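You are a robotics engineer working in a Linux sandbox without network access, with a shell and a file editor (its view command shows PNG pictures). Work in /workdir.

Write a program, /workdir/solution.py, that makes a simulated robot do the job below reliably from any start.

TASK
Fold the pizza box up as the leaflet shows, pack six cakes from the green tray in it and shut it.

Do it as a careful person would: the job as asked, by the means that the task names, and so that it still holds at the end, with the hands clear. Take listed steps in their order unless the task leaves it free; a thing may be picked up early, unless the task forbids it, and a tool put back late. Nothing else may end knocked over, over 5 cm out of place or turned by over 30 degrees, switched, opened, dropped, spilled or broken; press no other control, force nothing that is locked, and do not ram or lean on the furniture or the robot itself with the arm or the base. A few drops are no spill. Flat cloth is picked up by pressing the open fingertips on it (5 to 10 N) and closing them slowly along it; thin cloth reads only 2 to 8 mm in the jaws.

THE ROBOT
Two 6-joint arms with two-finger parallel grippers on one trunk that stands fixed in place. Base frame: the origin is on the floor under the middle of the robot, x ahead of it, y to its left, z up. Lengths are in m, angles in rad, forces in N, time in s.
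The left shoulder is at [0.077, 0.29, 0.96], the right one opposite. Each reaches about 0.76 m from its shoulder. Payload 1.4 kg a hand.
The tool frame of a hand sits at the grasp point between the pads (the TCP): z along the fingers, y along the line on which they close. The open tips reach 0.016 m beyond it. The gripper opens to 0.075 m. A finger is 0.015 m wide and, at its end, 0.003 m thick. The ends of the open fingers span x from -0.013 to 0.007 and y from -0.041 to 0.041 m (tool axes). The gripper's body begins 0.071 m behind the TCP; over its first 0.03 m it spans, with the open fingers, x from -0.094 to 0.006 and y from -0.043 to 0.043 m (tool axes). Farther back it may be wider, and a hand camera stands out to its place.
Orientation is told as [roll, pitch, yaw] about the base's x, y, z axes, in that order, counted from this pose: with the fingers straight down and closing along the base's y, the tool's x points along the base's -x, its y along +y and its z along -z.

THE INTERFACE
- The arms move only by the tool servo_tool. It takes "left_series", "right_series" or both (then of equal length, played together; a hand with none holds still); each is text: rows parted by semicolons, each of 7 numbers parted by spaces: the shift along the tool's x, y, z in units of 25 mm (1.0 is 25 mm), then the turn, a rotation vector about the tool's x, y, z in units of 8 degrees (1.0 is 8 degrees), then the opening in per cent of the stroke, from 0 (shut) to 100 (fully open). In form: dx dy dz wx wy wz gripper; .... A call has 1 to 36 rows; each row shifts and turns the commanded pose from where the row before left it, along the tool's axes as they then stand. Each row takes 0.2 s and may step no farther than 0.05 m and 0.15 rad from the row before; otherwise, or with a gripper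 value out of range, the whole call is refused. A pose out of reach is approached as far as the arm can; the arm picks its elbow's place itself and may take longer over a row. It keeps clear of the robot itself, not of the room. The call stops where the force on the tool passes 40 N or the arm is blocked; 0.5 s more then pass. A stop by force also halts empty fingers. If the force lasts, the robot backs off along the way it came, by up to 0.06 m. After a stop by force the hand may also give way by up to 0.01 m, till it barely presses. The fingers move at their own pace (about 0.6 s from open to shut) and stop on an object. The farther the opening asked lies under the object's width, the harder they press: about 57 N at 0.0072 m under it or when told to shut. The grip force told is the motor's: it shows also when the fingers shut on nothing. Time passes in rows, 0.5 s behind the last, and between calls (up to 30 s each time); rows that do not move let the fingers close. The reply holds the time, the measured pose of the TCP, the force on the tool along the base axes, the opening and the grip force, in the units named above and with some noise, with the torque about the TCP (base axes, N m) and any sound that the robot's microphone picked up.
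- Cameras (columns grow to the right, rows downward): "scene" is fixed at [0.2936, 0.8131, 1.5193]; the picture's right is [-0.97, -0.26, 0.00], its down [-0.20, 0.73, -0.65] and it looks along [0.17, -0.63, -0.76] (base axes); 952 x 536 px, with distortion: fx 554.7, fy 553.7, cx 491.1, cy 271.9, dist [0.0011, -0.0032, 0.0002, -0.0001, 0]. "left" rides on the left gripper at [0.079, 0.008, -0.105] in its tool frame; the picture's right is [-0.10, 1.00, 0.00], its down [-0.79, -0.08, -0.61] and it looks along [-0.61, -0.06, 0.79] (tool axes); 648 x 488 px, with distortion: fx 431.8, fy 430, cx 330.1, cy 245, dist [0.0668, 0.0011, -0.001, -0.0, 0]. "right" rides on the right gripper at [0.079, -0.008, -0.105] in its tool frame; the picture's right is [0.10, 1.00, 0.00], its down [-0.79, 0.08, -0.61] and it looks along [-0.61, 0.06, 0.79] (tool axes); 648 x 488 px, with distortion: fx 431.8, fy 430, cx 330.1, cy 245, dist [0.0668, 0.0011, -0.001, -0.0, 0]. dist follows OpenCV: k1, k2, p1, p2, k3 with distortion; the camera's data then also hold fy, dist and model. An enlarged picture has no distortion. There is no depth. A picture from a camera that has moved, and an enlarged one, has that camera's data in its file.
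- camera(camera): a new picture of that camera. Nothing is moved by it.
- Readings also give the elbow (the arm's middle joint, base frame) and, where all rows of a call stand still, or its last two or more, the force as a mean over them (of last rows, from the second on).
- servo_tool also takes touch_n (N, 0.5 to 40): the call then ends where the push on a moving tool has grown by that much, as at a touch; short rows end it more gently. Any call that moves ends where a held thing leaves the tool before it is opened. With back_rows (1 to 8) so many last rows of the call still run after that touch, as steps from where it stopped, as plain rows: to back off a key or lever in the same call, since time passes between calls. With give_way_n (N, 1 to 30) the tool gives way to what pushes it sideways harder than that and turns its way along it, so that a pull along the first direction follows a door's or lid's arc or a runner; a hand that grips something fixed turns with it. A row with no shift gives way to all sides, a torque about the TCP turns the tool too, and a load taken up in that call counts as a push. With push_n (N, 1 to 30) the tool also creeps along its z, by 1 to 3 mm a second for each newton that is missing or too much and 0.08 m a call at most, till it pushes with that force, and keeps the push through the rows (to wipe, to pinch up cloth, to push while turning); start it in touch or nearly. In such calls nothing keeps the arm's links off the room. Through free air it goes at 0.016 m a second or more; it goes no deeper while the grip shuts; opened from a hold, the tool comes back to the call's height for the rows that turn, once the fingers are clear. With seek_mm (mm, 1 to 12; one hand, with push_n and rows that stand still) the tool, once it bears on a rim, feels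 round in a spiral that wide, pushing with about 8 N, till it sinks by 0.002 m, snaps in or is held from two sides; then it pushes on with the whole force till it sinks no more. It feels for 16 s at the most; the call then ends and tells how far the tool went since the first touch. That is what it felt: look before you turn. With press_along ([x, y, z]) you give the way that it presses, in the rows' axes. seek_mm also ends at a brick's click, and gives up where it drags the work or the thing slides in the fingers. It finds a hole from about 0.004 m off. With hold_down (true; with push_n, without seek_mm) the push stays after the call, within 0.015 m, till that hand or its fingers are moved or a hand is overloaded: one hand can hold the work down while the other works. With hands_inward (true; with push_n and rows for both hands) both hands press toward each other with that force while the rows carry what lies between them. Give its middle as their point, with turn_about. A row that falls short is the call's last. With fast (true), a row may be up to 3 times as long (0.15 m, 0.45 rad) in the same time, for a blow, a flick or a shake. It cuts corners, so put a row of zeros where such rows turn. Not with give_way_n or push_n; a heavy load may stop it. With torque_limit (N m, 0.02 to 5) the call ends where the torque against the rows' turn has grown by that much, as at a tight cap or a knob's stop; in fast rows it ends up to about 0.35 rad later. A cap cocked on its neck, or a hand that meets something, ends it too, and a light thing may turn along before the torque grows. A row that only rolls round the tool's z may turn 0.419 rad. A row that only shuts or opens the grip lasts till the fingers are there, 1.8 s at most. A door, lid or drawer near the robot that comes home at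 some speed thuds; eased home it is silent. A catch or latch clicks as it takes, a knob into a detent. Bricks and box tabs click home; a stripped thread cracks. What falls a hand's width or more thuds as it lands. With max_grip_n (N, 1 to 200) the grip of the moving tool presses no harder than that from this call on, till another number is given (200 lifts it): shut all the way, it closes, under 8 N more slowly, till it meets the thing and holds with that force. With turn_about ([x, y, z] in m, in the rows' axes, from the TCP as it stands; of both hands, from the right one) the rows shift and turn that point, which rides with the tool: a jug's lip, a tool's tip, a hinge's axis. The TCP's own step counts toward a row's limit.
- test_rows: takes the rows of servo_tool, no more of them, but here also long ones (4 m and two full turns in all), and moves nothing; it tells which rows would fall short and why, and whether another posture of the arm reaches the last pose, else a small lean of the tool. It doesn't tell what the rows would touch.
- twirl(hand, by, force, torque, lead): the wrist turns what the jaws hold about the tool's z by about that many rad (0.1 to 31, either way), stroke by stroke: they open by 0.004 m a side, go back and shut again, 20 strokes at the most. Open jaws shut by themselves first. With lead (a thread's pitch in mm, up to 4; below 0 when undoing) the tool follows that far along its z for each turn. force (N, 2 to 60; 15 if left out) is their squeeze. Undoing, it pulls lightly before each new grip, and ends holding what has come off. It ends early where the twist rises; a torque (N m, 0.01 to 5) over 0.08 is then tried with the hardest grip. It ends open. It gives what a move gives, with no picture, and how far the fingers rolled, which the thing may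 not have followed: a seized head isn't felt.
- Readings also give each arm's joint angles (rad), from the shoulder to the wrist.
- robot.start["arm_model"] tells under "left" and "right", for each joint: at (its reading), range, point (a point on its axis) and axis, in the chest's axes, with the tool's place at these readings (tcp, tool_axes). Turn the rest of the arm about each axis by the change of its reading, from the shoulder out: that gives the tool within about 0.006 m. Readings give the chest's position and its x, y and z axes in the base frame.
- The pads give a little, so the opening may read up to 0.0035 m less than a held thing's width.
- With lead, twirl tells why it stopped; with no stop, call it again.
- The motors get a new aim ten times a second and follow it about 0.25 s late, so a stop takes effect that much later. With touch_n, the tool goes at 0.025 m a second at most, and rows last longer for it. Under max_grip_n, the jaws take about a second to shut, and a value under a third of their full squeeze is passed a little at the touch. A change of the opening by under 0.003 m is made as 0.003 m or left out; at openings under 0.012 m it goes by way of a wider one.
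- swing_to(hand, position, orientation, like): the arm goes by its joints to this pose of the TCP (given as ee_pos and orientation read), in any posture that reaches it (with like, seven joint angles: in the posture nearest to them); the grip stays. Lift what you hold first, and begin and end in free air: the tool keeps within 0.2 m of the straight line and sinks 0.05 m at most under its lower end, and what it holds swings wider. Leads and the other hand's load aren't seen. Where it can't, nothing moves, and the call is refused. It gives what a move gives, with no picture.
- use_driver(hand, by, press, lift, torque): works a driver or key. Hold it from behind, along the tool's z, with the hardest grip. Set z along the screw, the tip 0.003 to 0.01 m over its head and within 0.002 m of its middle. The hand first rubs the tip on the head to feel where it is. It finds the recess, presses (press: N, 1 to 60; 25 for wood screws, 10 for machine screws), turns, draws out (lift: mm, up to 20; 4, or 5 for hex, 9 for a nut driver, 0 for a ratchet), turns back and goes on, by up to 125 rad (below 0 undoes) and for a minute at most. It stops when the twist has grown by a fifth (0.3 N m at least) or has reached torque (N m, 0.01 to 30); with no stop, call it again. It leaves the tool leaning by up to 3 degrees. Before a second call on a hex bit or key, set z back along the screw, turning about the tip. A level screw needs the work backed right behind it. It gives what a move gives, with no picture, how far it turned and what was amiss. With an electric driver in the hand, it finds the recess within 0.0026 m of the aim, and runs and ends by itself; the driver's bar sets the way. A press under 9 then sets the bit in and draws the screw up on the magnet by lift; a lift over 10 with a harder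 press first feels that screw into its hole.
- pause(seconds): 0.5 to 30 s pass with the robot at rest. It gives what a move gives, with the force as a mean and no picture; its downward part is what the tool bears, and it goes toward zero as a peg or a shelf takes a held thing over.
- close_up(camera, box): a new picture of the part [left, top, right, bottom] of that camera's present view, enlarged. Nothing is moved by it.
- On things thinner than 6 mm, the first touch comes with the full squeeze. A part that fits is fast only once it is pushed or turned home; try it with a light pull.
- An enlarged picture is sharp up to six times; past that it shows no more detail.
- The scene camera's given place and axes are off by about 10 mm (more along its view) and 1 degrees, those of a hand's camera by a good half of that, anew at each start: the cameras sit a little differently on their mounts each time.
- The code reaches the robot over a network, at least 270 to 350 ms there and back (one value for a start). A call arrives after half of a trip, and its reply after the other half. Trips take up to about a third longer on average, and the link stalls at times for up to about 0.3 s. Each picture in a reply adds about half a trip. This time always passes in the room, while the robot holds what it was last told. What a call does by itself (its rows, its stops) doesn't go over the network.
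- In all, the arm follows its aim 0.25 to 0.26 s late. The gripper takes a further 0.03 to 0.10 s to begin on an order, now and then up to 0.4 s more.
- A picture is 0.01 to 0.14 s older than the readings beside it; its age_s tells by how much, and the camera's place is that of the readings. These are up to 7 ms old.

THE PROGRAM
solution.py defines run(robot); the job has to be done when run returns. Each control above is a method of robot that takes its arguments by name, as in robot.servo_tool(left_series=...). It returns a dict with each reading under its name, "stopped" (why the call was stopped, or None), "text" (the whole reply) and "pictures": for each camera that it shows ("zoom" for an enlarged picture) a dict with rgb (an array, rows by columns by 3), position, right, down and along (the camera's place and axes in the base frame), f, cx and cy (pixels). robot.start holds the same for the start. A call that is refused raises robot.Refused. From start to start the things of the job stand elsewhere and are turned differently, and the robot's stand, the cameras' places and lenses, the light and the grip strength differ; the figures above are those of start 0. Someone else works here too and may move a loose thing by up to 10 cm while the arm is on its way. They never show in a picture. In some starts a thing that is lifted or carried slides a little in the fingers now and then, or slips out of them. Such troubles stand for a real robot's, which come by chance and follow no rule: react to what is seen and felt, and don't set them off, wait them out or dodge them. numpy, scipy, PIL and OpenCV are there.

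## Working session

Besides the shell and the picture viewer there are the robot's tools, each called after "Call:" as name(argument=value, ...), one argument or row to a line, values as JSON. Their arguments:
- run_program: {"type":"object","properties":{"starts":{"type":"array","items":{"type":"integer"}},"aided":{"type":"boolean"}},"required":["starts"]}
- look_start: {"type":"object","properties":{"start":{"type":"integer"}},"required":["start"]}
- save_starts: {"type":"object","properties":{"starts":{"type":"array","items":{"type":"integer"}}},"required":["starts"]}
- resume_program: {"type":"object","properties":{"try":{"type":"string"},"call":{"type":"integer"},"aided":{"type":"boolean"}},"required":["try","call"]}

Start 0 reads:
time: 0.0
left_ee_pos: [0.3069, 0.1327, 0.9925]
left_orientation: [-0.016, -0.007, -0.002]
left_wrist_force: [0.6, -0.4, 0.1]
left_wrist_torque: [0.02, -0.01, -0.04]
left_grip_width: 0.0751
left_grip_force: 0.0
left_joint angles: [0.517, 0.232, 0.0, 1.515, 1.382, 1.56, 0.517]
left_elbow: [0.1299, 0.2601, 1.217]
right_ee_pos: [0.2573, -0.4678, 1.0013]
right_orientation: [0.002, 0.004, -0.002]
right_wrist_force: [0.3, -0.5, 0.7]
right_wrist_torque: [-0.01, 0.01, 0.0]
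right_grip_width: 0.0751
right_grip_force: 0.0
right_joint angles: [-0.607, 0.087, 0.0, 1.649, 1.407, 1.571, -0.606]
right_elbow: [0.0949, -0.3251, 1.223]
chest position: [-0.0001, -0.0, 0.96]
chest axes: [[1.0, 0.0, 0.0], [0.0, 1.0, 0.0], [0.0, 0.0, 1.0]]
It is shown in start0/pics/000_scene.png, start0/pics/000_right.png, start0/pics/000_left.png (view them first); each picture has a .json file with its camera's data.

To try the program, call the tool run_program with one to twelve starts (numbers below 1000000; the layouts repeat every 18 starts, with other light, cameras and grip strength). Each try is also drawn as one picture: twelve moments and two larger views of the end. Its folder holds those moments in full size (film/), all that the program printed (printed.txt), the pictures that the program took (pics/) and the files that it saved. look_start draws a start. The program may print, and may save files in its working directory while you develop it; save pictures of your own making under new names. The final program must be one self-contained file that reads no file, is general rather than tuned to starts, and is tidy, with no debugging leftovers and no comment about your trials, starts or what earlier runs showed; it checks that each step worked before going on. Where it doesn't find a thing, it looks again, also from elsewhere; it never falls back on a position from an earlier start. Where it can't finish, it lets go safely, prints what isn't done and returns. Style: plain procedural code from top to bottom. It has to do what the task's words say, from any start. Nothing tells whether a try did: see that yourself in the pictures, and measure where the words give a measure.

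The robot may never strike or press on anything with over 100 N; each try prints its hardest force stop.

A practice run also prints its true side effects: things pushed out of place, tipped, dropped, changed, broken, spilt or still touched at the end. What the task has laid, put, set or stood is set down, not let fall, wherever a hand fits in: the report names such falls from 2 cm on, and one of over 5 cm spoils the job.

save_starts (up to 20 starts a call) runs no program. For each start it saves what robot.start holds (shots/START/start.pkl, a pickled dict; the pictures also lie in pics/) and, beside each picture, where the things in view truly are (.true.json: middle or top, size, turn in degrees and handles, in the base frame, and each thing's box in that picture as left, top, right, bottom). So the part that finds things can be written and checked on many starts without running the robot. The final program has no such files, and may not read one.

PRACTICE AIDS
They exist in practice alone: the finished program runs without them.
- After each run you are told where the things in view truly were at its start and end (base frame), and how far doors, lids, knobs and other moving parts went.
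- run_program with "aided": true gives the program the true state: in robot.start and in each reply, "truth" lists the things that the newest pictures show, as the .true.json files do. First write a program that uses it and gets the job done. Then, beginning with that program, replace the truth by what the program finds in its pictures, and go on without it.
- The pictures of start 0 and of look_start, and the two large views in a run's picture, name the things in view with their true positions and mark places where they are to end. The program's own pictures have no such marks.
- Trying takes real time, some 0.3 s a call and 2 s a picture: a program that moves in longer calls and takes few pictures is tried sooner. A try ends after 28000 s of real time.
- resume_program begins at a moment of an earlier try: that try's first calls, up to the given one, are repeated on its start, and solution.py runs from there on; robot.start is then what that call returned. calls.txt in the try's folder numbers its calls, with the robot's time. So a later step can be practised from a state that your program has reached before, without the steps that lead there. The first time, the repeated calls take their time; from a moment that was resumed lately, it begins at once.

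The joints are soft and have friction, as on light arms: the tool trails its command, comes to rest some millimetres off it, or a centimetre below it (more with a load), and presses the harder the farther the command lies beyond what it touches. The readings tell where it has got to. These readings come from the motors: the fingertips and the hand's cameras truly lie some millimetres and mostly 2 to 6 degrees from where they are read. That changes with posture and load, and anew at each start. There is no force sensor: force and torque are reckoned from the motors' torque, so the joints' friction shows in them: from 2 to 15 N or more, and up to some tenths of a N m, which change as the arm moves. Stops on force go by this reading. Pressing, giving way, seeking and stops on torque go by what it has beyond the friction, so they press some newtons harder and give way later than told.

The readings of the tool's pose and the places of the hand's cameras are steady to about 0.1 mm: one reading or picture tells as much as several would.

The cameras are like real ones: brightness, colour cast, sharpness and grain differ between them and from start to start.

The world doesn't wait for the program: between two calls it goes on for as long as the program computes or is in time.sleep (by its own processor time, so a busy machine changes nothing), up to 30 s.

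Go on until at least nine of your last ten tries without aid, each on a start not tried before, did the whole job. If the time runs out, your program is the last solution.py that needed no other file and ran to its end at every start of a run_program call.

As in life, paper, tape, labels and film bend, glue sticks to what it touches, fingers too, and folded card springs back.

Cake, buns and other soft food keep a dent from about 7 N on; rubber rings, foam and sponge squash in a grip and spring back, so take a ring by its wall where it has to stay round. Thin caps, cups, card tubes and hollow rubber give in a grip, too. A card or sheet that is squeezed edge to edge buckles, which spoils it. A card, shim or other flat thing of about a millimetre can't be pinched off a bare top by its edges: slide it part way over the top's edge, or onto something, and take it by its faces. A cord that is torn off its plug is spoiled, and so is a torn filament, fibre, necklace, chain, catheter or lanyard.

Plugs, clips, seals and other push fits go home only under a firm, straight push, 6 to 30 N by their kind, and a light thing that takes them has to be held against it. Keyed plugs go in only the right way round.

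```bash
cd /workdir; ls -laR . | head -60; cat start0/pics/*.json; nproc; free -g; python3 -V; pip list 2>/dev/null | head -60
```

```text
.:
total 16
drwxr-xr-x  4 agent agent 4096 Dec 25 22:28 .
drwxr-xr-x 22 root  root  4096 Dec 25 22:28 ..
drwxr-xr-x  2 agent agent 4096 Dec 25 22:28 pics
drwxr-xr-x  3 agent agent 4096 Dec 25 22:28 start0

./pics:
total 8
drwxr-xr-x 2 agent agent 4096 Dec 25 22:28 .
drwxr-xr-x 4 agent agent 4096 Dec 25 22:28 ..

./start0:
total 12
drwxr-xr-x 3 agent agent 4096 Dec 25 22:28 .
drwxr-xr-x 4 agent agent 4096 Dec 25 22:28 ..
drwxr-xr-x 2 agent agent 4096 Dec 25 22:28 pics

./start0/pics:
total 1384
drwxr-xr-x 2 agent agent   4096 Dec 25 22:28 .
drwxr-xr-x 3 agent agent   4096 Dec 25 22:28 ..
-rw-r--r-- 1 agent agent    273 Jan  1  1970 000_left.json
-rw-r--r-- 1 agent agent 355409 Jan  1  1970 000_left.png
-rw-r--r-- 1 agent agent    274 Jan  1  1970 000_right.json
-rw-r--r-- 1 agent agent 325759 Jan  1  1970 000_right.png
-rw-r--r-- 1 agent agent    277 Jan  1  1970 000_scene.json
-rw-r--r-- 1 agent agent 710577 Jan  1  1970 000_scene.png
{"position": [0.2264, 0.1423, 1.0962], "right": [0.0986, 0.995, -0.0156], "down": [0.7838, -0.068, 0.6172], "along": [0.6131, -0.0731, -0.7866], "f": 431.8, "cx": 330.1, "cy": 245.0, "fy": 430.0, "dist": [0.0668, 0.0011, -0.001, -0.0, 0], "model": "radial", "age_s": 0.103}{"position": [0.1791, -0.4754, 1.1058], "right": [-0.0957, 0.9954, 0.0009], "down": [0.7898, 0.0754, 0.6087], "along": [0.6058, 0.0589, -0.7935], "f": 431.8, "cx": 330.1, "cy": 245.0, "fy": 430.0, "dist": [0.0668, 0.0011, -0.001, -0.0, 0], "model": "radial", "age_s": 0.099}{"position": [0.2936, 0.8131, 1.5193], "right": [-0.9654, -0.2607, 0.0], "down": [-0.197, 0.7297, -0.6548], "along": [0.1707, -0.6321, -0.7558], "f": 554.7, "cx": 491.1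, "cy": 271.9, "fy": 553.7, "dist": [0.0011, -0.0032, 0.0002, -0.0001, 0], "model": "radial", "age_s": 0.098}2
               total        used        free      shared  buff/cache   available
Mem:               3           0           3           0           0           3
Swap:              0           0           0
Python 3.13.15
```

View /workdir/start0/pics/000_scene.png

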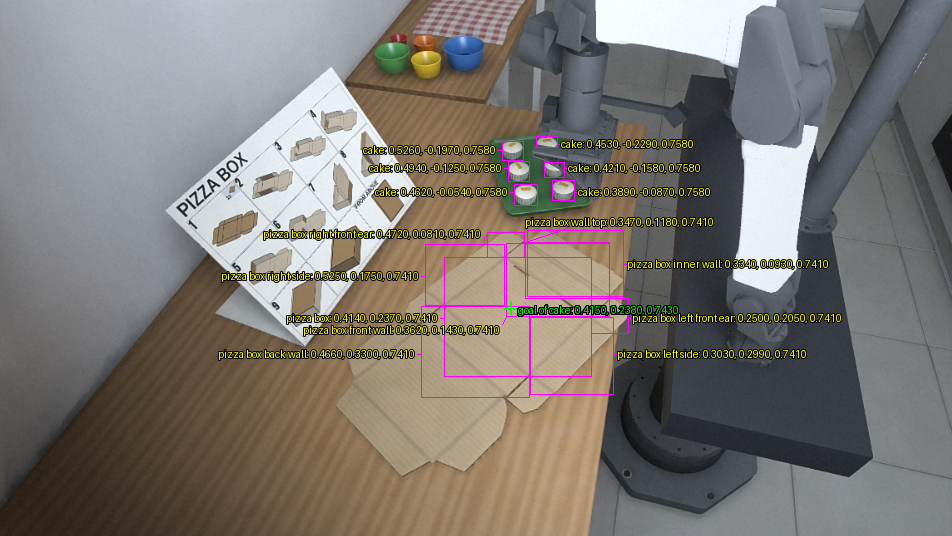

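View /workdir/start0/pics/000_right.png

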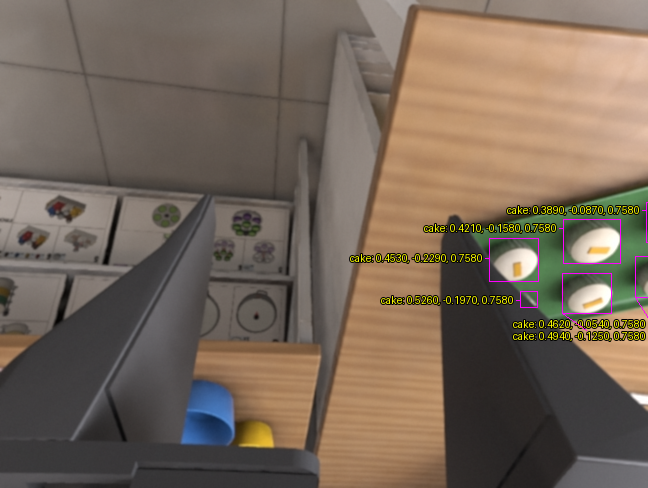

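View /workdir/start0/pics/000_left.png

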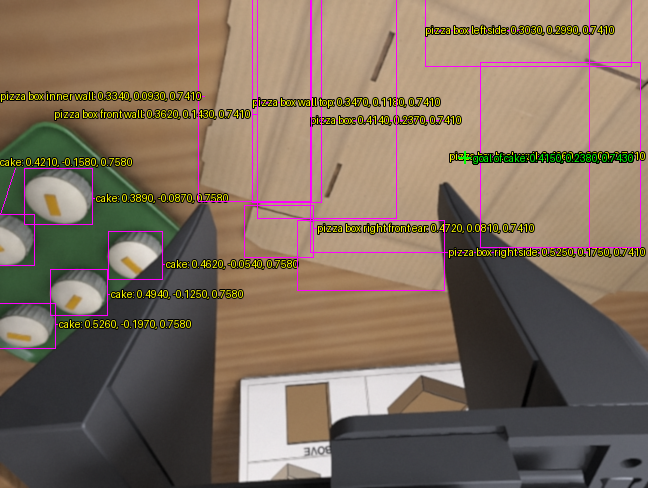

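Call:
save_starts(
  starts=[0,1,2,3,4,5,6,7,8,9,10,11,12,13,14,15,16,17],
)

```text
shots/0: start.pkl, pics/000_scene.true.json, pics/000_right.true.json, pics/000_left.true.json
shots/1: start.pkl, pics/000_scene.true.json, pics/000_right.true.json, pics/000_left.true.json
shots/2: start.pkl, pics/000_scene.true.json, pics/000_right.true.json, pics/000_left.true.json
shots/3: start.pkl, pics/000_scene.true.json, pics/000_right.true.json, pics/000_left.true.json
shots/4: start.pkl, pics/000_scene.true.json, pics/000_right.true.json, pics/000_left.true.json
shots/5: start.pkl, pics/000_scene.true.json, pics/000_right.true.json, pics/000_left.true.json
shots/6: start.pkl, pics/000_scene.true.json, pics/000_right.true.json, pics/000_left.true.json
shots/7: start.pkl, pics/000_scene.true.json, pics/000_right.true.json, pics/000_left.true.json
shots/8: start.pkl, pics/000_scene.true.json, pics/000_right.true.json, pics/000_left.true.json
shots/9: start.pkl, pics/000_scene.true.json, pics/000_right.true.json, pics/000_left.true.json
shots/10: start.pkl, pics/000_scene.true.json, pics/000_right.true.json, pics/000_left.true.json
shots/11: start.pkl, pics/000_scene.true.json, pics/000_right.true.json, pics/000_left.true.json
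shots/12: start.pkl, pics/000_scene.true.json, pics/000_right.true.json, pics/000_left.true.json
shots/13: start.pkl, pics/000_scene.true.json, pics/000_right.true.json, pics/000_left.true.json
shots/14: start.pkl, pics/000_scene.true.json, pics/000_right.true.json, pics/000_left.true.json
shots/15: start.pkl, pics/000_scene.true.json, pics/000_right.true.json, pics/000_left.true.json
shots/16: start.pkl, pics/000_scene.true.json, pics/000_right.true.json, pics/000_left.true.json
shots/17: start.pkl, pics/000_scene.true.json, pics/000_right.true.json, pics/000_left.true.json
```

```bash
cd /workdir; ls shots/0 shots/0/pics; python3 -c "
import pickle,json
s=pickle.load(open('shots/0/start.pkl','rb'))
for k,v in s.items():
    if k=='pictures':
        for c,p in v.items(): print(c,{a:(b.shape if a=='rgb' else b) for a,b in p.items()})
    else: print(k,':',v)
"; cat shots/0/pics/000_scene.true.json; python3 -c "import cv2,scipy,numpy;print(cv2.__version__,scipy.__version__,numpy.__version__)"; python3 -c "import matplotlib"; python3 -c "import mujoco"; which gcc g++
```

```text
shots/0:
pics
start.pkl

shots/0/pics:
000_left.json
000_left.png
000_left.true.json
000_right.json
000_right.png
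000_right.true.json
000_scene.json
000_scene.png
000_scene.true.json
stopped : None
text : time: 0.0
left_ee_pos: [0.3069, 0.1327, 0.9925]
left_orientation: [-0.016, -0.007, -0.002]
left_wrist_force: [0.6, -0.4, 0.1]
left_wrist_torque: [0.02, -0.01, -0.04]
left_grip_width: 0.0751
left_grip_force: 0.0
left_joint angles: [0.517, 0.232, 0.0, 1.515, 1.382, 1.56, 0.517]
left_elbow: [0.1299, 0.2601, 1.217]
right_ee_pos: [0.2573, -0.4678, 1.0013]
right_orientation: [0.002, 0.004, -0.002]
right_wrist_force: [0.3, -0.5, 0.7]
right_wrist_torque: [-0.01, 0.01, 0.0]
right_grip_width: 0.0751
right_grip_force: 0.0
right_joint angles: [-0.607, 0.087, 0.0, 1.649, 1.407, 1.571, -0.606]
right_elbow: [0.0949, -0.3251, 1.223]
chest position: [-0.0001, -0.0, 0.96]
chest axes: [[1.0, 0.0, 0.0], [0.0, 1.0, 0.0], [0.0, 0.0, 1.0]]
time : 0.0
left_ee_pos : [0.3069, 0.1327, 0.9925]
left_orientation : [-0.016, -0.007, -0.002]
left_wrist_force : [0.6, -0.4, 0.1]
left_wrist_torque : [0.02, -0.01, -0.04]
left_grip_width : 0.0751
left_grip_force : 0.0
left_joint angles : [0.517, 0.232, 0.0, 1.515, 1.382, 1.56, 0.517]
left_elbow : [0.1299, 0.2601, 1.217]
right_ee_pos : [0.2573, -0.4678, 1.0013]
right_orientation : [0.002, 0.004, -0.002]
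right_wrist_force : [0.3, -0.5, 0.7]
right_wrist_torque : [-0.01, 0.01, 0.0]
right_grip_width : 0.0751
right_grip_force : 0.0
right_joint angles : [-0.607, 0.087, 0.0, 1.649, 1.407, 1.571, -0.606]
right_elbow : [0.0949, -0.3251, 1.223]
chest position : [-0.0001, -0.0, 0.96]
chest axes : [[1.0, 0.0, 0.0], [0.0, 1.0, 0.0], [0.0, 0.0, 1.0]]
scene {'position': array([0.2936, 0.8131, 1.5193]), 'right': array([-0.9654, -0.2607,  0.    ]), 'down': array([-0.197 ,  0.7297, -0.6548]), 'along': array([ 0.1707, -0.6321, -0.7558]), 'f': 554.7, 'cx': 491.1, 'cy': 271.9, 'fy': 553.7, 'dist': array([ 0.0011, -0.0032,  0.0002, -0.0001,  0.    ]), 'model': 'radial', 'age_s': 0.098, 'rgb': (536, 952, 3)}
right {'position': array([ 0.1791, -0.4754,  1.1058]), 'right': array([-9.570e-02,  9.954e-01,  9.000e-04]), 'down': array([0.7898, 0.0754, 0.6087]), 'along': array([ 0.6058,  0.0589, -0.7935]), 'f': 431.8, 'cx': 330.1, 'cy': 245.0, 'fy': 430.0, 'dist': array([ 0.0668,  0.0011, -0.001 , -0.    ,  0.    ]), 'model': 'radial', 'age_s': 0.099, 'rgb': (488, 648, 3)}
left {'position': array([0.2264, 0.1423, 1.0962]), 'right': array([ 0.0986,  0.995 , -0.0156]), 'down': array([ 0.7838, -0.068 ,  0.6172]), 'along': array([ 0.6131, -0.0731, -0.7866]), 'f': 431.8, 'cx': 330.1, 'cy': 245.0, 'fy': 430.0, 'dist': array([ 0.0668,  0.0011, -0.001 , -0.    ,  0.    ]), 'model': 'radial', 'age_s': 0.103, 'rgb': (488, 648, 3)}
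arm_model : {'left': {'at': [0.51749, 0.23213, 0.0, 1.51442, 1.38195, 1.56067, 0.51644], 'range': [[-2.58309, 3.01942], [-1.53589, 2.05949], [0.0, 0.0], [0.03491, 3.05433], [-1.53589, 1.53589], [0.03491, 3.10669], [-2.05949, 2.05949]], 'point': [[0.06, 0.3, -0.0409], [0.0774, 0.2901, 0.0], [0.0774, 0.2901, 0.0], [0.1301, 0.26, 0.2569], [0.3489, 0.1355, 0.2732], [0.3841, 0.1155, 0.1997], [0.35, 0.1345, 0.1639]], 'axis': [[0.0, 0.0, -1.0], [0.4946, 0.8691, 0.0], [0.0, 0.0, 0.0], [0.4946, 0.8691, 0.0], [0.4946, 0.8691, 0.0], [0.869, -0.4946, 0.0132], [-0.0065, 0.0153, 0.9999]], 'slides': [False, False, False, False, False, False, False], 'tcp': [0.3069, 0.1326, 0.0326], 'tool_axes': [[-1.0, 0.001, -0.0065], [0.0011, 0.9999, -0.0153], [0.0065, -0.0153, -0.9999]]}, 'right': {'at': [-0.60737, 0.08779, 0.0, 1.65003, 1.40691, 1.57149, -0.60545], 'range': [[-2.58309, 3.01942], [-1.53589, 2.05949], [0.0, 0.0], [0.03491, 3.05433], [-1.53589, 1.53589], [0.03491, 3.10669], [-2.05949, 2.05949]], 'point': [[0.06, -0.3, -0.0409], [0.0764, -0.3114, 0.0], [0.0764, -0.3114, 0.0], [0.0955, -0.3246, 0.263], [0.302, -0.4682, 0.2814], [0.3343, -0.4906, 0.2073], [0.3017, -0.468, 0.1721]], 'axis': [[0.0, 0.0, 1.0], [0.5707, 0.8211, 0.0], [0.0, 0.0, 0.0], [0.5707, 0.8211, 0.0], [0.5707, 0.8211, 0.0], [-0.8211, 0.5707, 0.0032], [-0.003, 0.0012, -1.0]], 'slides': [False, False, False, False, False, False, False], 'tcp': [0.2573, -0.4678, 0.0412], 'tool_axes': [[-1.0, 0.0019, 0.003], [0.0019, 1.0, 0.0012], [-0.003, 0.0012, -1.0]]}}
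{"time_s": 0.0, "things": [{"name": "pizza box", "centre": [0.414, 0.237, 0.741], "size": [0.203, 0.163, 0.003], "yaw": -29.0, "tilt": 0, "foot_top_z": [0.74, 0.743], "box": [444, 257, 591, 376]}, {"name": "cake", "centre": [0.389, -0.087, 0.758], "size": [0.046, 0.046, 0.028], "yaw": 24.0, "tilt": 0, "foot_top_z": [0.744, 0.771], "box": [552, 180, 574, 200]}, {"name": "pizza box inside", "top": [0.415, 0.238, 0.743], "size": [0.176, 0.126], "yaw": -29.0}, {"name": "cake", "centre": [0.421, -0.158, 0.758], "size": [0.046, 0.046, 0.028], "yaw": 24.0, "tilt": 0, "foot_top_z": [0.744, 0.771], "box": [544, 162, 564, 177]}, {"name": "cake", "centre": [0.526, -0.197, 0.758], "size": [0.046, 0.046, 0.028], "yaw": 24.0, "tilt": 0, "foot_top_z": [0.744, 0.771], "box": [502, 141, 523, 160]}, {"name": "cake", "centre": [0.462, -0.054, 0.758], "size": [0.046, 0.046, 0.028], "yaw": 24.0, "tilt": 0, "foot_top_z": [0.744, 0.771], "box": [514, 184, 537, 205]}, {"name": "cake", "centre": [0.494, -0.125, 0.758], "size": [0.046, 0.046, 0.028], "yaw": 24.0, "tilt": 0, "foot_top_z": [0.744, 0.771], "box": [508, 161, 529, 181]}, {"name": "cake", "centre": [0.453, -0.229, 0.758], "size": [0.046, 0.046, 0.028], "yaw": 24.0, "tilt": 0, "foot_top_z": [0.744, 0.771], "box": [536, 136, 557, 147]}, {"name": "pizza box wall top", "centre": [0.347, 0.118, 0.741], "moves": "turns", "axis": [-0.87, 0.49, 0.0], "pivot": [0.349, 0.121, 0.741], "now": -0.0, "shut_open": [90.0, 0.0], "box": [525, 242, 609, 298]}, {"name": "pizza box front wall", "centre": [0.362, 0.143, 0.741], "moves": "turns", "axis": [-0.87, 0.49, 0.0], "pivot": [0.374, 0.166, 0.741], "now": -0.0, "shut_open": [90.0, 0.0], "box": [506, 243, 609, 316]}, {"name": "pizza box inner wall", "centre": [0.334, 0.093, 0.741], "handles": [[0.325,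 0.078, 0.741]], "moves": "turns", "axis": [-0.87, 0.49, 0.0], "pivot": [0.346, 0.115, 0.741], "now": -0.0, "shut_open": [90.0, 0.0], "box": [527, 230, 623, 296]}, {"name": "pizza box left front ear", "centre": [0.25, 0.205, 0.741], "handles": [[0.248, 0.18, 0.741]], "moves": "turns", "axis": [-0.87, 0.49, 0.0], "pivot": [0.264, 0.231, 0.741], "now": -0.0, "shut_open": [90.0, 0.0], "box": [591, 298, 628, 333]}, {"name": "pizza box left side", "centre": [0.303, 0.299, 0.741], "moves": "turns", "axis": [0.49, 0.87, 0.0], "pivot": [0.325, 0.286, 0.741], "now": 0.0, "shut_open": [90.0, 0.0], "box": [530, 317, 613, 394]}, {"name": "pizza box right front ear", "centre": [0.472, 0.081, 0.741], "handles": [[0.458, 0.063, 0.741]], "moves": "turns", "axis": [-0.87, 0.49, 0.0], "pivot": [0.487, 0.106, 0.741], "now": -0.0, "shut_open": [90.0, 0.0], "box": [487, 232, 524, 257]}, {"name": "pizza box right side", "centre": [0.525, 0.175, 0.741], "moves": "turns", "axis": [-0.49, -0.87, 0.0], "pivot": [0.502, 0.187, 0.741], "now": 0.0, "shut_open": [90.0, 0.0], "box": [425, 244, 504, 305]}, {"name": "pizza box back wall", "centre": [0.466, 0.33, 0.741], "moves": "turns", "axis": [0.87, -0.49, 0.0], "pivot": [0.454, 0.308, 0.741], "now": -0.0, "shut_open": [90.0, 0.0], "box": [421, 306, 529, 397]}]}4.12.0 1.16.1 2.3.5Traceback (most recent call last):
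  File "<string>", line 1, in <module>
    import matplotlib
ModuleNotFoundError: No module named 'matplotlib'
which: no gcc in (/usr/local/sbin:/usr/local/bin:/usr/sbin:/usr/bin:/sbin:/bin)
which: no g++ in (/usr/local/sbin:/usr/local/bin:/usr/sbin:/usr/bin:/sbin:/bin)
```

```bash
cd /workdir; python3 -c "
import pickle,json,cv2,numpy as np
ims=[]
for i in range(18):
    s=pickle.load(open(f'shots/{i}/start.pkl','rb'))
    im=s['pictures']['scene']['rgb'][:,:,::-1].copy()
    cv2.putText(im,str(i),(10,40),0,1.2,(0,0,255),2)
    ims.append(cv2.resize(im,None,fx=.66,fy=.66,interpolation=cv2.INTER_AREA))
    T={}
    for c in ['scene','left','right']:
        for t in json.load(open(f'shots/{i}/pics/000_{c}.true.json'))['things']:
            T[t['name']+str(t.get('centre'))]=t
    b=[t for t in T.values() if t['name']=='pizza box'][0]
    ck=[t for t in T.values() if t['name']=='cake']
    fw=[t for t in T.values() if t['name']=='pizza box front wall'][0]
    print(i,b['centre'],b['size'],b['yaw'],'fw',fw['centre'],len(ck),np.mean([c['centre'] for c in ck],0).round(3),ck[0]['size'],ck[0]['yaw'], s['pictures']['scene']['position'], s['left_ee_pos'],s['right_ee_pos'],s['chest position'], set(t['name'] for t in T.values() if 'pizza' not in t['name']))
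for k in range(2):
    cv2.imwrite(f'/tmp/m{k}.png',np.vstack([np.hstack(ims[k*9+r*3:k*9+r*3+3]) for r in range(3)]))
"
```

```text
0 [0.414, 0.237, 0.741] [0.203, 0.163, 0.003] -29.0 fw [0.362, 0.143, 0.741] 6 [ 0.457 -0.142  0.758] [0.046, 0.046, 0.028] 24.0 [0.2936 0.8131 1.5193] [0.3069, 0.1327, 0.9925] [0.2573, -0.4678, 1.0013] [-0.0001, -0.0, 0.96] {'cake'}
1 [0.507, 0.235, 0.741] [0.203, 0.163, 0.003] 19.0 fw [0.542, 0.133, 0.741] 6 [ 0.546 -0.171  0.758] [0.046, 0.046, 0.028] -91.0 [0.2759 0.7647 1.5545] [0.3075, 0.1362, 0.9532] [0.3347, -0.2087, 0.9531] [-0.0002, 0.0001, 0.9601] {'green tray', 'cake'}
2 [0.396, 0.123, 0.741] [0.203, 0.163, 0.003] 17.0 fw [0.427, 0.021, 0.741] 6 [ 0.351 -0.26   0.758] [0.046, 0.046, 0.028] -146.0 [0.0731 0.6837 1.485 ] [0.272, -0.0088, 0.9568] [0.2906, -0.2671, 0.9529] [0.0, -0.0, 0.9601] {'green tray', 'cake'}
3 [0.435, 0.186, 0.741] [0.203, 0.163, 0.003] 6.0 fw [0.446, 0.08, 0.741] 6 [ 0.414 -0.172  0.758] [0.046, 0.046, 0.028] -1.0 [0.1859 0.7472 1.5223] [0.2613, 0.0833, 0.9878] [0.3698, -0.197, 0.953] [0.0001, 0.0002, 0.9599] {'green tray', 'cake'}
4 [0.489, 0.273, 0.741] [0.203, 0.163, 0.003] -5.0 fw [0.479, 0.166, 0.741] 6 [ 0.494 -0.113  0.758] [0.046, 0.046, 0.028] -58.0 [-0.0934  0.7084  1.4289] [0.2595, 0.0837, 1.0098] [0.3055, -0.1359, 1.0107] [-0.0, 0.0, 0.9599] {'green tray', 'cake'}
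5 [0.493, 0.153, 0.741] [0.203, 0.163, 0.003] 8.0 fw [0.508, 0.047, 0.741] 6 [ 0.484 -0.234  0.758] [0.046, 0.046, 0.028] 1.0 [0.2144 0.6641 1.5658] [0.2724, 0.0396, 0.9536] [0.3206, -0.2316, 1.0104] [0.0, -0.0002, 0.9599] {'green tray', 'cake'}
6 [0.46, 0.164, 0.741] [0.203, 0.163, 0.003] 18.0 fw [0.493, 0.062, 0.741] 6 [ 0.419 -0.198  0.758] [0.046, 0.046, 0.028] 97.0 [0.1683 0.6667 1.5625] [0.2672, 0.0486, 0.9807] [0.3121, -0.2421, 1.0069] [-0.0, -0.0001, 0.96] {'green tray', 'cake'}
7 [0.417, 0.197, 0.741] [0.203, 0.163, 0.003] -2.0 fw [0.414, 0.089, 0.741] 6 [ 0.43  -0.146  0.758] [0.046, 0.046, 0.028] -135.0 [0.045  0.7934 1.3914] [0.3271, 0.0813, 0.9532] [0.3785, -0.2568, 0.9534] [-0.0001, -0.0002, 0.9599] {'green tray', 'cake'}
8 [0.434, 0.252, 0.741] [0.203, 0.163, 0.003] 27.0 fw [0.482, 0.156, 0.741] 6 [ 0.352 -0.078  0.758] [0.046, 0.046, 0.028] 121.0 [ 0.4055 -1.2654  1.7619] [0.3015, 0.1491, 0.9922] [0.2996, -0.1471, 0.9895] [-0.0001, 0.0, 0.96] {'green tray', 'cake'}
9 [0.457, 0.042, 0.741] [0.203, 0.163, 0.003] -20.0 fw [0.42, -0.059, 0.741] 6 [ 0.459 -0.293  0.758] [0.046, 0.046, 0.028] -116.0 [0.2614 0.5922 1.505 ] [0.2747, 0.0143, 0.9541] [0.2619, -0.2949, 0.9515] [0.0001, -0.0, 0.96] {'green tray', 'cake'}
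10 [0.46, 0.209, 0.741] [0.203, 0.163, 0.003] -19.0 fw [0.425, 0.107, 0.741] 6 [ 0.418 -0.221  0.758] [0.046, 0.046, 0.028] -101.0 [-0.1376  0.6695  1.945 ] [0.2685, 0.0458, 0.977] [0.3592, -0.2411, 0.9538] [-0.0, 0.0, 0.9599] {'green tray', 'cake'}
11 [0.358, 0.257, 0.741] [0.203, 0.163, 0.003] -18.0 fw [0.324, 0.156, 0.741] 6 [ 0.378 -0.109  0.758] [0.046, 0.046, 0.028] -70.0 [-0.0379  0.7513  1.4899] [0.3542, 0.1731, 0.953] [0.3092, -0.1257, 0.9539] [-0.0, -0.0001, 0.96] {'green tray', 'cake'}
12 [0.39, 0.241, 0.741] [0.203, 0.163, 0.003] -6.0 fw [0.378, 0.134, 0.741] 6 [ 0.444 -0.196  0.758] [0.046, 0.046, 0.028] 41.0 [0.2729 0.7918 1.5769] [0.265, 0.0792, 1.0134] [0.2393, -0.4818, 1.0263] [-0.0, 0.0002, 0.9599] {'cake'}
13 [0.354, 0.139, 0.741] [0.203, 0.163, 0.003] -16.0 fw [0.324, 0.036, 0.741] 6 [ 0.35  -0.252  0.758] [0.046, 0.046, 0.028] 158.0 [0.0368 0.7066 1.4352] [0.2737, 0.0241, 0.955] [0.3071, -0.3258, 0.9537] [0.0001, -0.0001, 0.9599] {'green tray', 'cake'}
14 [0.398, 0.276, 0.741] [0.203, 0.163, 0.003] -9.0 fw [0.381, 0.17, 0.741] 6 [ 0.427 -0.163  0.758] [0.046, 0.046, 0.028] 89.0 [0.0629 0.7005 1.6185] [0.3196, 0.0955, 0.9539] [0.348, -0.1871, 0.9526] [0.0, -0.0002, 0.9599] {'green tray', 'cake'}
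15 [0.48, 0.308, 0.741] [0.203, 0.163, 0.003] 8.0 fw [0.496, 0.202, 0.741] 5 [ 0.514 -0.071  0.758] [0.046, 0.046, 0.028] -9.0 [-0.1044  0.7464  1.4601] [0.3133, 0.2341, 0.954] [0.3525, -0.4868, 0.9536] [0.0001, 0.0001, 0.96] {'cake'}
16 [0.448, 0.204, 0.741] [0.203, 0.163, 0.003] 4.0 fw [0.455, 0.097, 0.741] 6 [ 0.462 -0.142  0.758] [0.046, 0.046, 0.028] -174.0 [ 0.051  -0.4082  1.6902] [0.3605, 0.168, 0.9539] [0.2524, -0.4729, 1.0196] [0.0, 0.0002, 0.9599] {'cake'}
17 [0.348, 0.176, 0.741] [0.203, 0.163, 0.003] -9.0 fw [0.332, 0.07, 0.741] 6 [ 0.386 -0.189  0.758] [0.046, 0.046, 0.028] 103.0 [-0.2735  0.6235  1.864 ] [0.27, 0.0405, 0.954] [0.2817, -0.1796, 1.0197] [-0.0, 0.0001, 0.96] {'green tray', 'cake'}
```

View /tmp/m0.png

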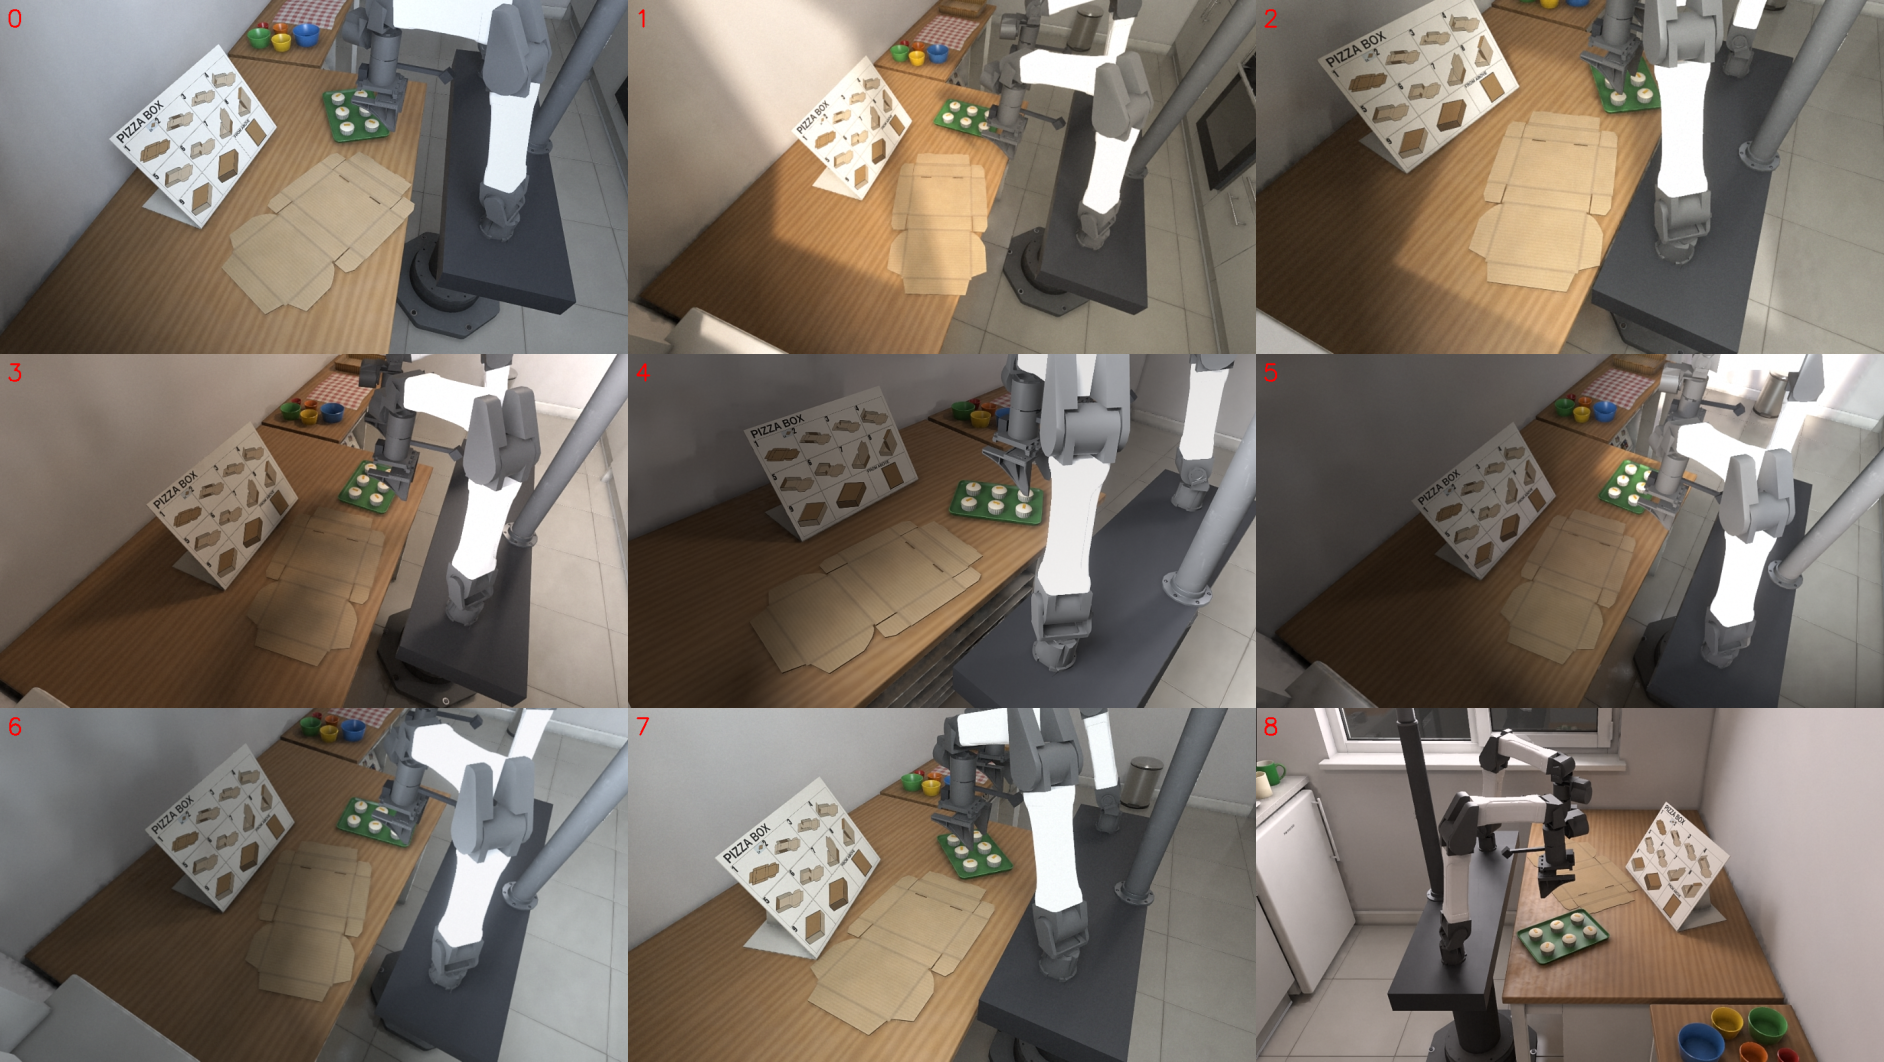

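View /tmp/m1.png

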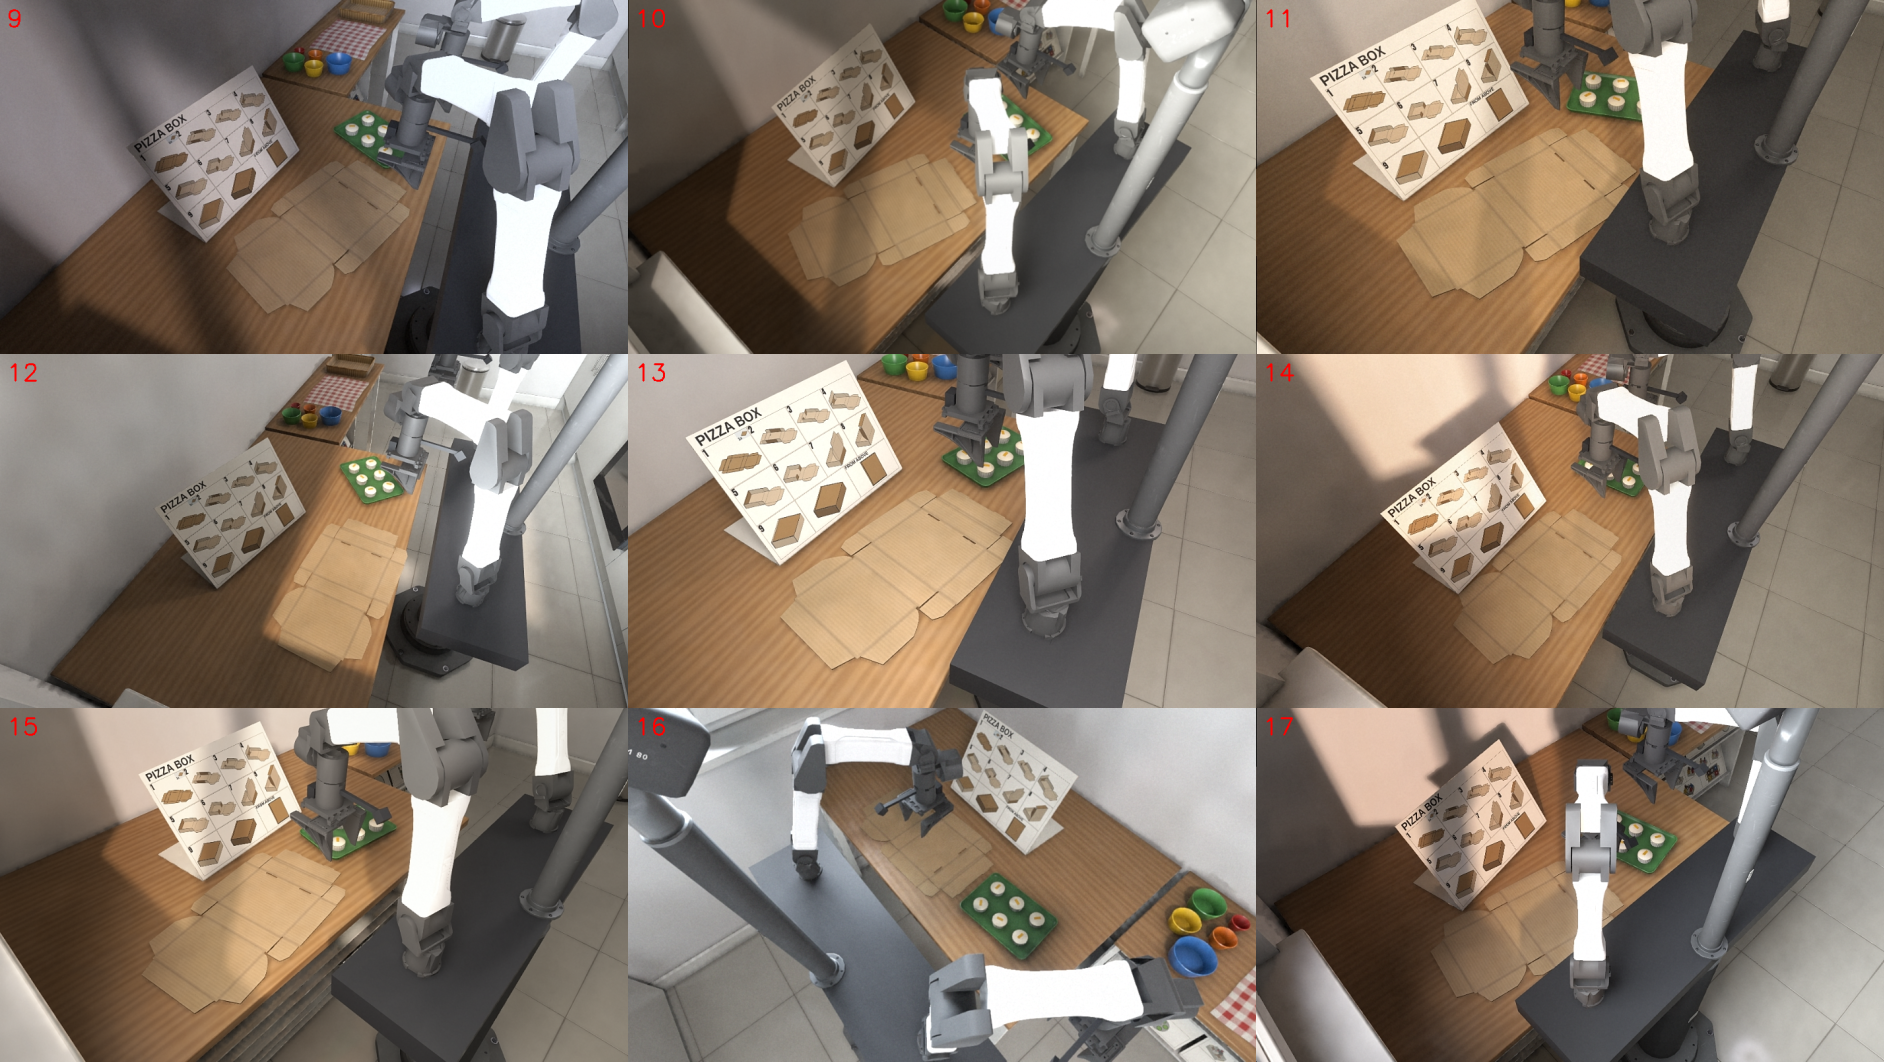

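```bash
cd /workdir; cat > solution.py <<'E'
import numpy as np, cv2
def run(robot):
    boxes=[[80,0,400,330],[90,80,240,200],[190,30,340,150],[120,150,270,270],[210,110,360,230],[140,210,290,330],[260,20,400,140],[230,190,640,490],[230,300,480,490],[400,190,640,380]]
    for i,b in enumerate(boxes):
        r=robot.close_up(camera='scene',box=b)
        print(r['text'])
        print({k:(v.shape if k=='rgb' else v) for k,v in r['pictures']['zoom'].items()})
    r=robot.camera(camera='left')
    print(r.keys())
    print(r['truth'])
E
```

```text
(no output)
```

Call:
run_program(
  starts=[13],
  aided=true,
)

```text
start 13: the program ran to its end; ended at 6 s after 11 calls; force stops 0; side effects: none; picture: runs/002_start13/film.png
truly, at the start (base frame, m): pizza box middle [0.354, 0.139, 0.741], turned -16.0 degrees; cake middle [0.415, -0.194, 0.758], turned 158.0 degrees; pizza box inside top [0.355, 0.141, 0.743], turned -16.0 degrees; cake middle [0.312, -0.238, 0.758], turned 158.0 degrees; cake middle [0.358, -0.34, 0.758], turned 158.0 degrees; cake middle [0.387, -0.267, 0.758], turned 158.0 degrees; cake middle [0.284, -0.31, 0.758], turned 158.0 degrees; cake middle [0.341, -0.165, 0.758], turned 158.0 degrees; pizza box wall top middle [0.316, 0.008, 0.741], turned to -0.0 degrees (shut 90.0, open 0.0); pizza box front wall middle [0.324, 0.036, 0.741], turned to -0.0 degrees (shut 90.0, open 0.0); pizza box inner wall middle [0.308, -0.019, 0.741], turned to -0.0 degrees (shut 90.0, open 0.0); green tray middle [0.35, -0.252, 0.747], turned 158.0 degrees; pizza box left front ear middle [0.202, 0.072, 0.741], turned to -0.0 degrees (shut 90.0, open 0.0); pizza box left side middle [0.232, 0.175, 0.741], turned to 0.0 degrees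 (shut 90.0, open 0.0); pizza box right front ear middle [0.446, 0.0, 0.741], turned to -0.0 degrees (shut 90.0, open 0.0); pizza box right side middle [0.476, 0.104, 0.741], turned to 0.0 degrees (shut 90.0, open 0.0)
truly, at the end (base frame, m): pizza box middle [0.354, 0.139, 0.741], turned -16.0 degrees; cake middle [0.415, -0.194, 0.758], turned 158.0 degrees; pizza box inside top [0.355, 0.141, 0.743], turned -16.0 degrees; cake middle [0.312, -0.238, 0.758], turned 158.0 degrees; cake middle [0.358, -0.34, 0.758], turned 158.0 degrees; cake middle [0.387, -0.267, 0.758], turned 158.0 degrees; cake middle [0.284, -0.31, 0.758], turned 158.0 degrees; cake middle [0.341, -0.165, 0.758], turned 158.0 degrees; pizza box wall top middle [0.316, 0.008, 0.741], turned to -0.0 degrees (shut 90.0, open 0.0); pizza box front wall middle [0.324, 0.036, 0.741], turned to -0.0 degrees (shut 90.0, open 0.0); pizza box inner wall middle [0.308, -0.019, 0.741], turned to -0.0 degrees (shut 90.0, open 0.0); green tray middle [0.35, -0.252, 0.747], turned 158.0 degrees; pizza box left front ear middle [0.202, 0.072, 0.741], turned to -0.0 degrees (shut 90.0, open 0.0); pizza box left side middle [0.232, 0.175, 0.741], turned to 0.0 degrees (shut 90.0, open 0.0); pizza box right front ear middle [0.446, 0.0, 0.741], turned to -0.0 degrees (shut 90.0, open 0.0); pizza box right side middle [0.476, 0.104, 0.741], turned to 0.0 degrees (shut 90.0, open 0.0)
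truly, parts that move: pizza box wall top turns from 90 (shut) to 0 (open) degrees: -0 at the start, -0 to -0 on the way, -0 at the end; pizza box front wall turns from 90 (shut) to 0 (open) degrees: -0 at the start, -0 to -0 on the way, -0 at the end; pizza box inner wall turns from 90 (shut) to 0 (open) degrees: -0 at the start, -0 to -0 on the way, -0 at the end; pizza box left front ear turns from 90 (shut) to 0 (open) degrees: -0 at the start, -0 to -0 on the way, -0 at the end; pizza box left side turns from 90 (shut) to 0 (open) degrees: 0 at the start, 0 to 0 on the way, 0 at the end; pizza box right front ear turns from 90 (shut) to 0 (open) degrees: -0 at the start, -0 to -0 on the way, -0 at the end; pizza box right side turns from 90 (shut) to 0 (open) degrees: 0 at the start, 0 to 0 on the way, 0 at the end
ilt': 0, 'foot_top_z': [0.74, 0.743]}, {'name': 'cake', 'centre': [0.415, -0.194, 0.758], 'size': [0.046, 0.046, 0.028], 'yaw': 158.0, 'tilt': 0, 'foot_top_z': [0.744, 0.771]}, {'name': 'pizza box inside', 'top': [0.355, 0.141, 0.743], 'size': [0.176, 0.126], 'yaw': -16.0}, {'name': 'cake', 'centre': [0.312, -0.238, 0.758], 'size': [0.046, 0.046, 0.028], 'yaw': 158.0, 'tilt': 0, 'foot_top_z': [0.744, 0.771]}, {'name': 'cake', 'centre': [0.358, -0.34, 0.758], 'size': [0.046, 0.046, 0.028], 'yaw': 158.0, 'tilt': 0, 'foot_top_z': [0.744, 0.771]}, {'name': 'cake', 'centre': [0.387, -0.267, 0.758], 'size': [0.046, 0.046, 0.028], 'yaw': 158.0, 'tilt': 0, 'foot_top_z': [0.744, 0.771]}, {'name': 'cake', 'centre': [0.284, -0.31, 0.758], 'size': [0.046, 0.046, 0.028], 'yaw': 158.0, 'tilt': 0, 'foot_top_z': [0.744, 0.771]}, {'name': 'cake', 'centre': [0.341, -0.165, 0.758], 'size': [0.046, 0.046, 0.028], 'yaw': 158.0, 'tilt': 0, 'foot_top_z': [0.744, 0.771]}, {'name':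 'pizza box wall top', 'centre': [0.316, 0.008, 0.741], 'moves': 'turns', 'axis': [-0.96, 0.28, 0.0], 'pivot': [0.317, 0.012, 0.741], 'now': -0.0, 'shut_open': [90.0, 0.0]}, {'name': 'pizza box front wall', 'centre': [0.324, 0.036, 0.741], 'moves': 'turns', 'axis': [-0.96, 0.28, 0.0], 'pivot': [0.331, 0.061, 0.741], 'now': -0.0, 'shut_open': [90.0, 0.0]}, {'name': 'pizza box inner wall', 'centre': [0.308, -0.019, 0.741], 'handles': [[0.303, -0.035, 0.741]], 'moves': 'turns', 'axis': [-0.96, 0.28, 0.0], 'pivot': [0.315, 0.005, 0.741], 'now': -0.0, 'shut_open': [90.0, 0.0]}, {'name': 'green tray', 'centre': [0.35, -0.252, 0.747], 'size': [0.18, 0.26, 0.014], 'yaw': 158.0, 'tilt': 0, 'foot_top_z': [0.74, 0.754]}, {'name': 'pizza box left front ear', 'centre': [0.202, 0.072, 0.741], 'handles': [[0.206, 0.047, 0.741]], 'moves': 'turns', 'axis': [-0.96, 0.28, 0.0], 'pivot': [0.21, 0.1, 0.741], 'now': -0.0, 'shut_open': [90.0, 0.0]}, {'name': 'pizza box left side', 'centre': [0.232, 0.175, 0.741], 'moves': 'turns', 'axis': [0.28, 0.96, 0.0], 'pivot': [0.257, 0.168, 0.741], 'now': 0.0, 'shut_open': [90.0, 0.0]}, {'name': 'pizza box right front ear', 'centre': [0.446, 0.0, 0.741], 'handles': [[0.436, -0.02, 0.741]], 'moves': 'turns', 'axis': [-0.96, 0.28, 0.0], 'pivot': [0.455, 0.028, 0.741], 'now': -0.0, 'shut_open': [90.0, 0.0]}, {'name': 'pizza box right side', 'centre': [0.476, 0.104, 0.741], 'moves': 'turns', 'axis': [-0.28, -0.96, 0.0], 'pivot': [0.452, 0.111, 0.741], 'now': 0.0, 'shut_open': [90.0, 0.0]}]
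```

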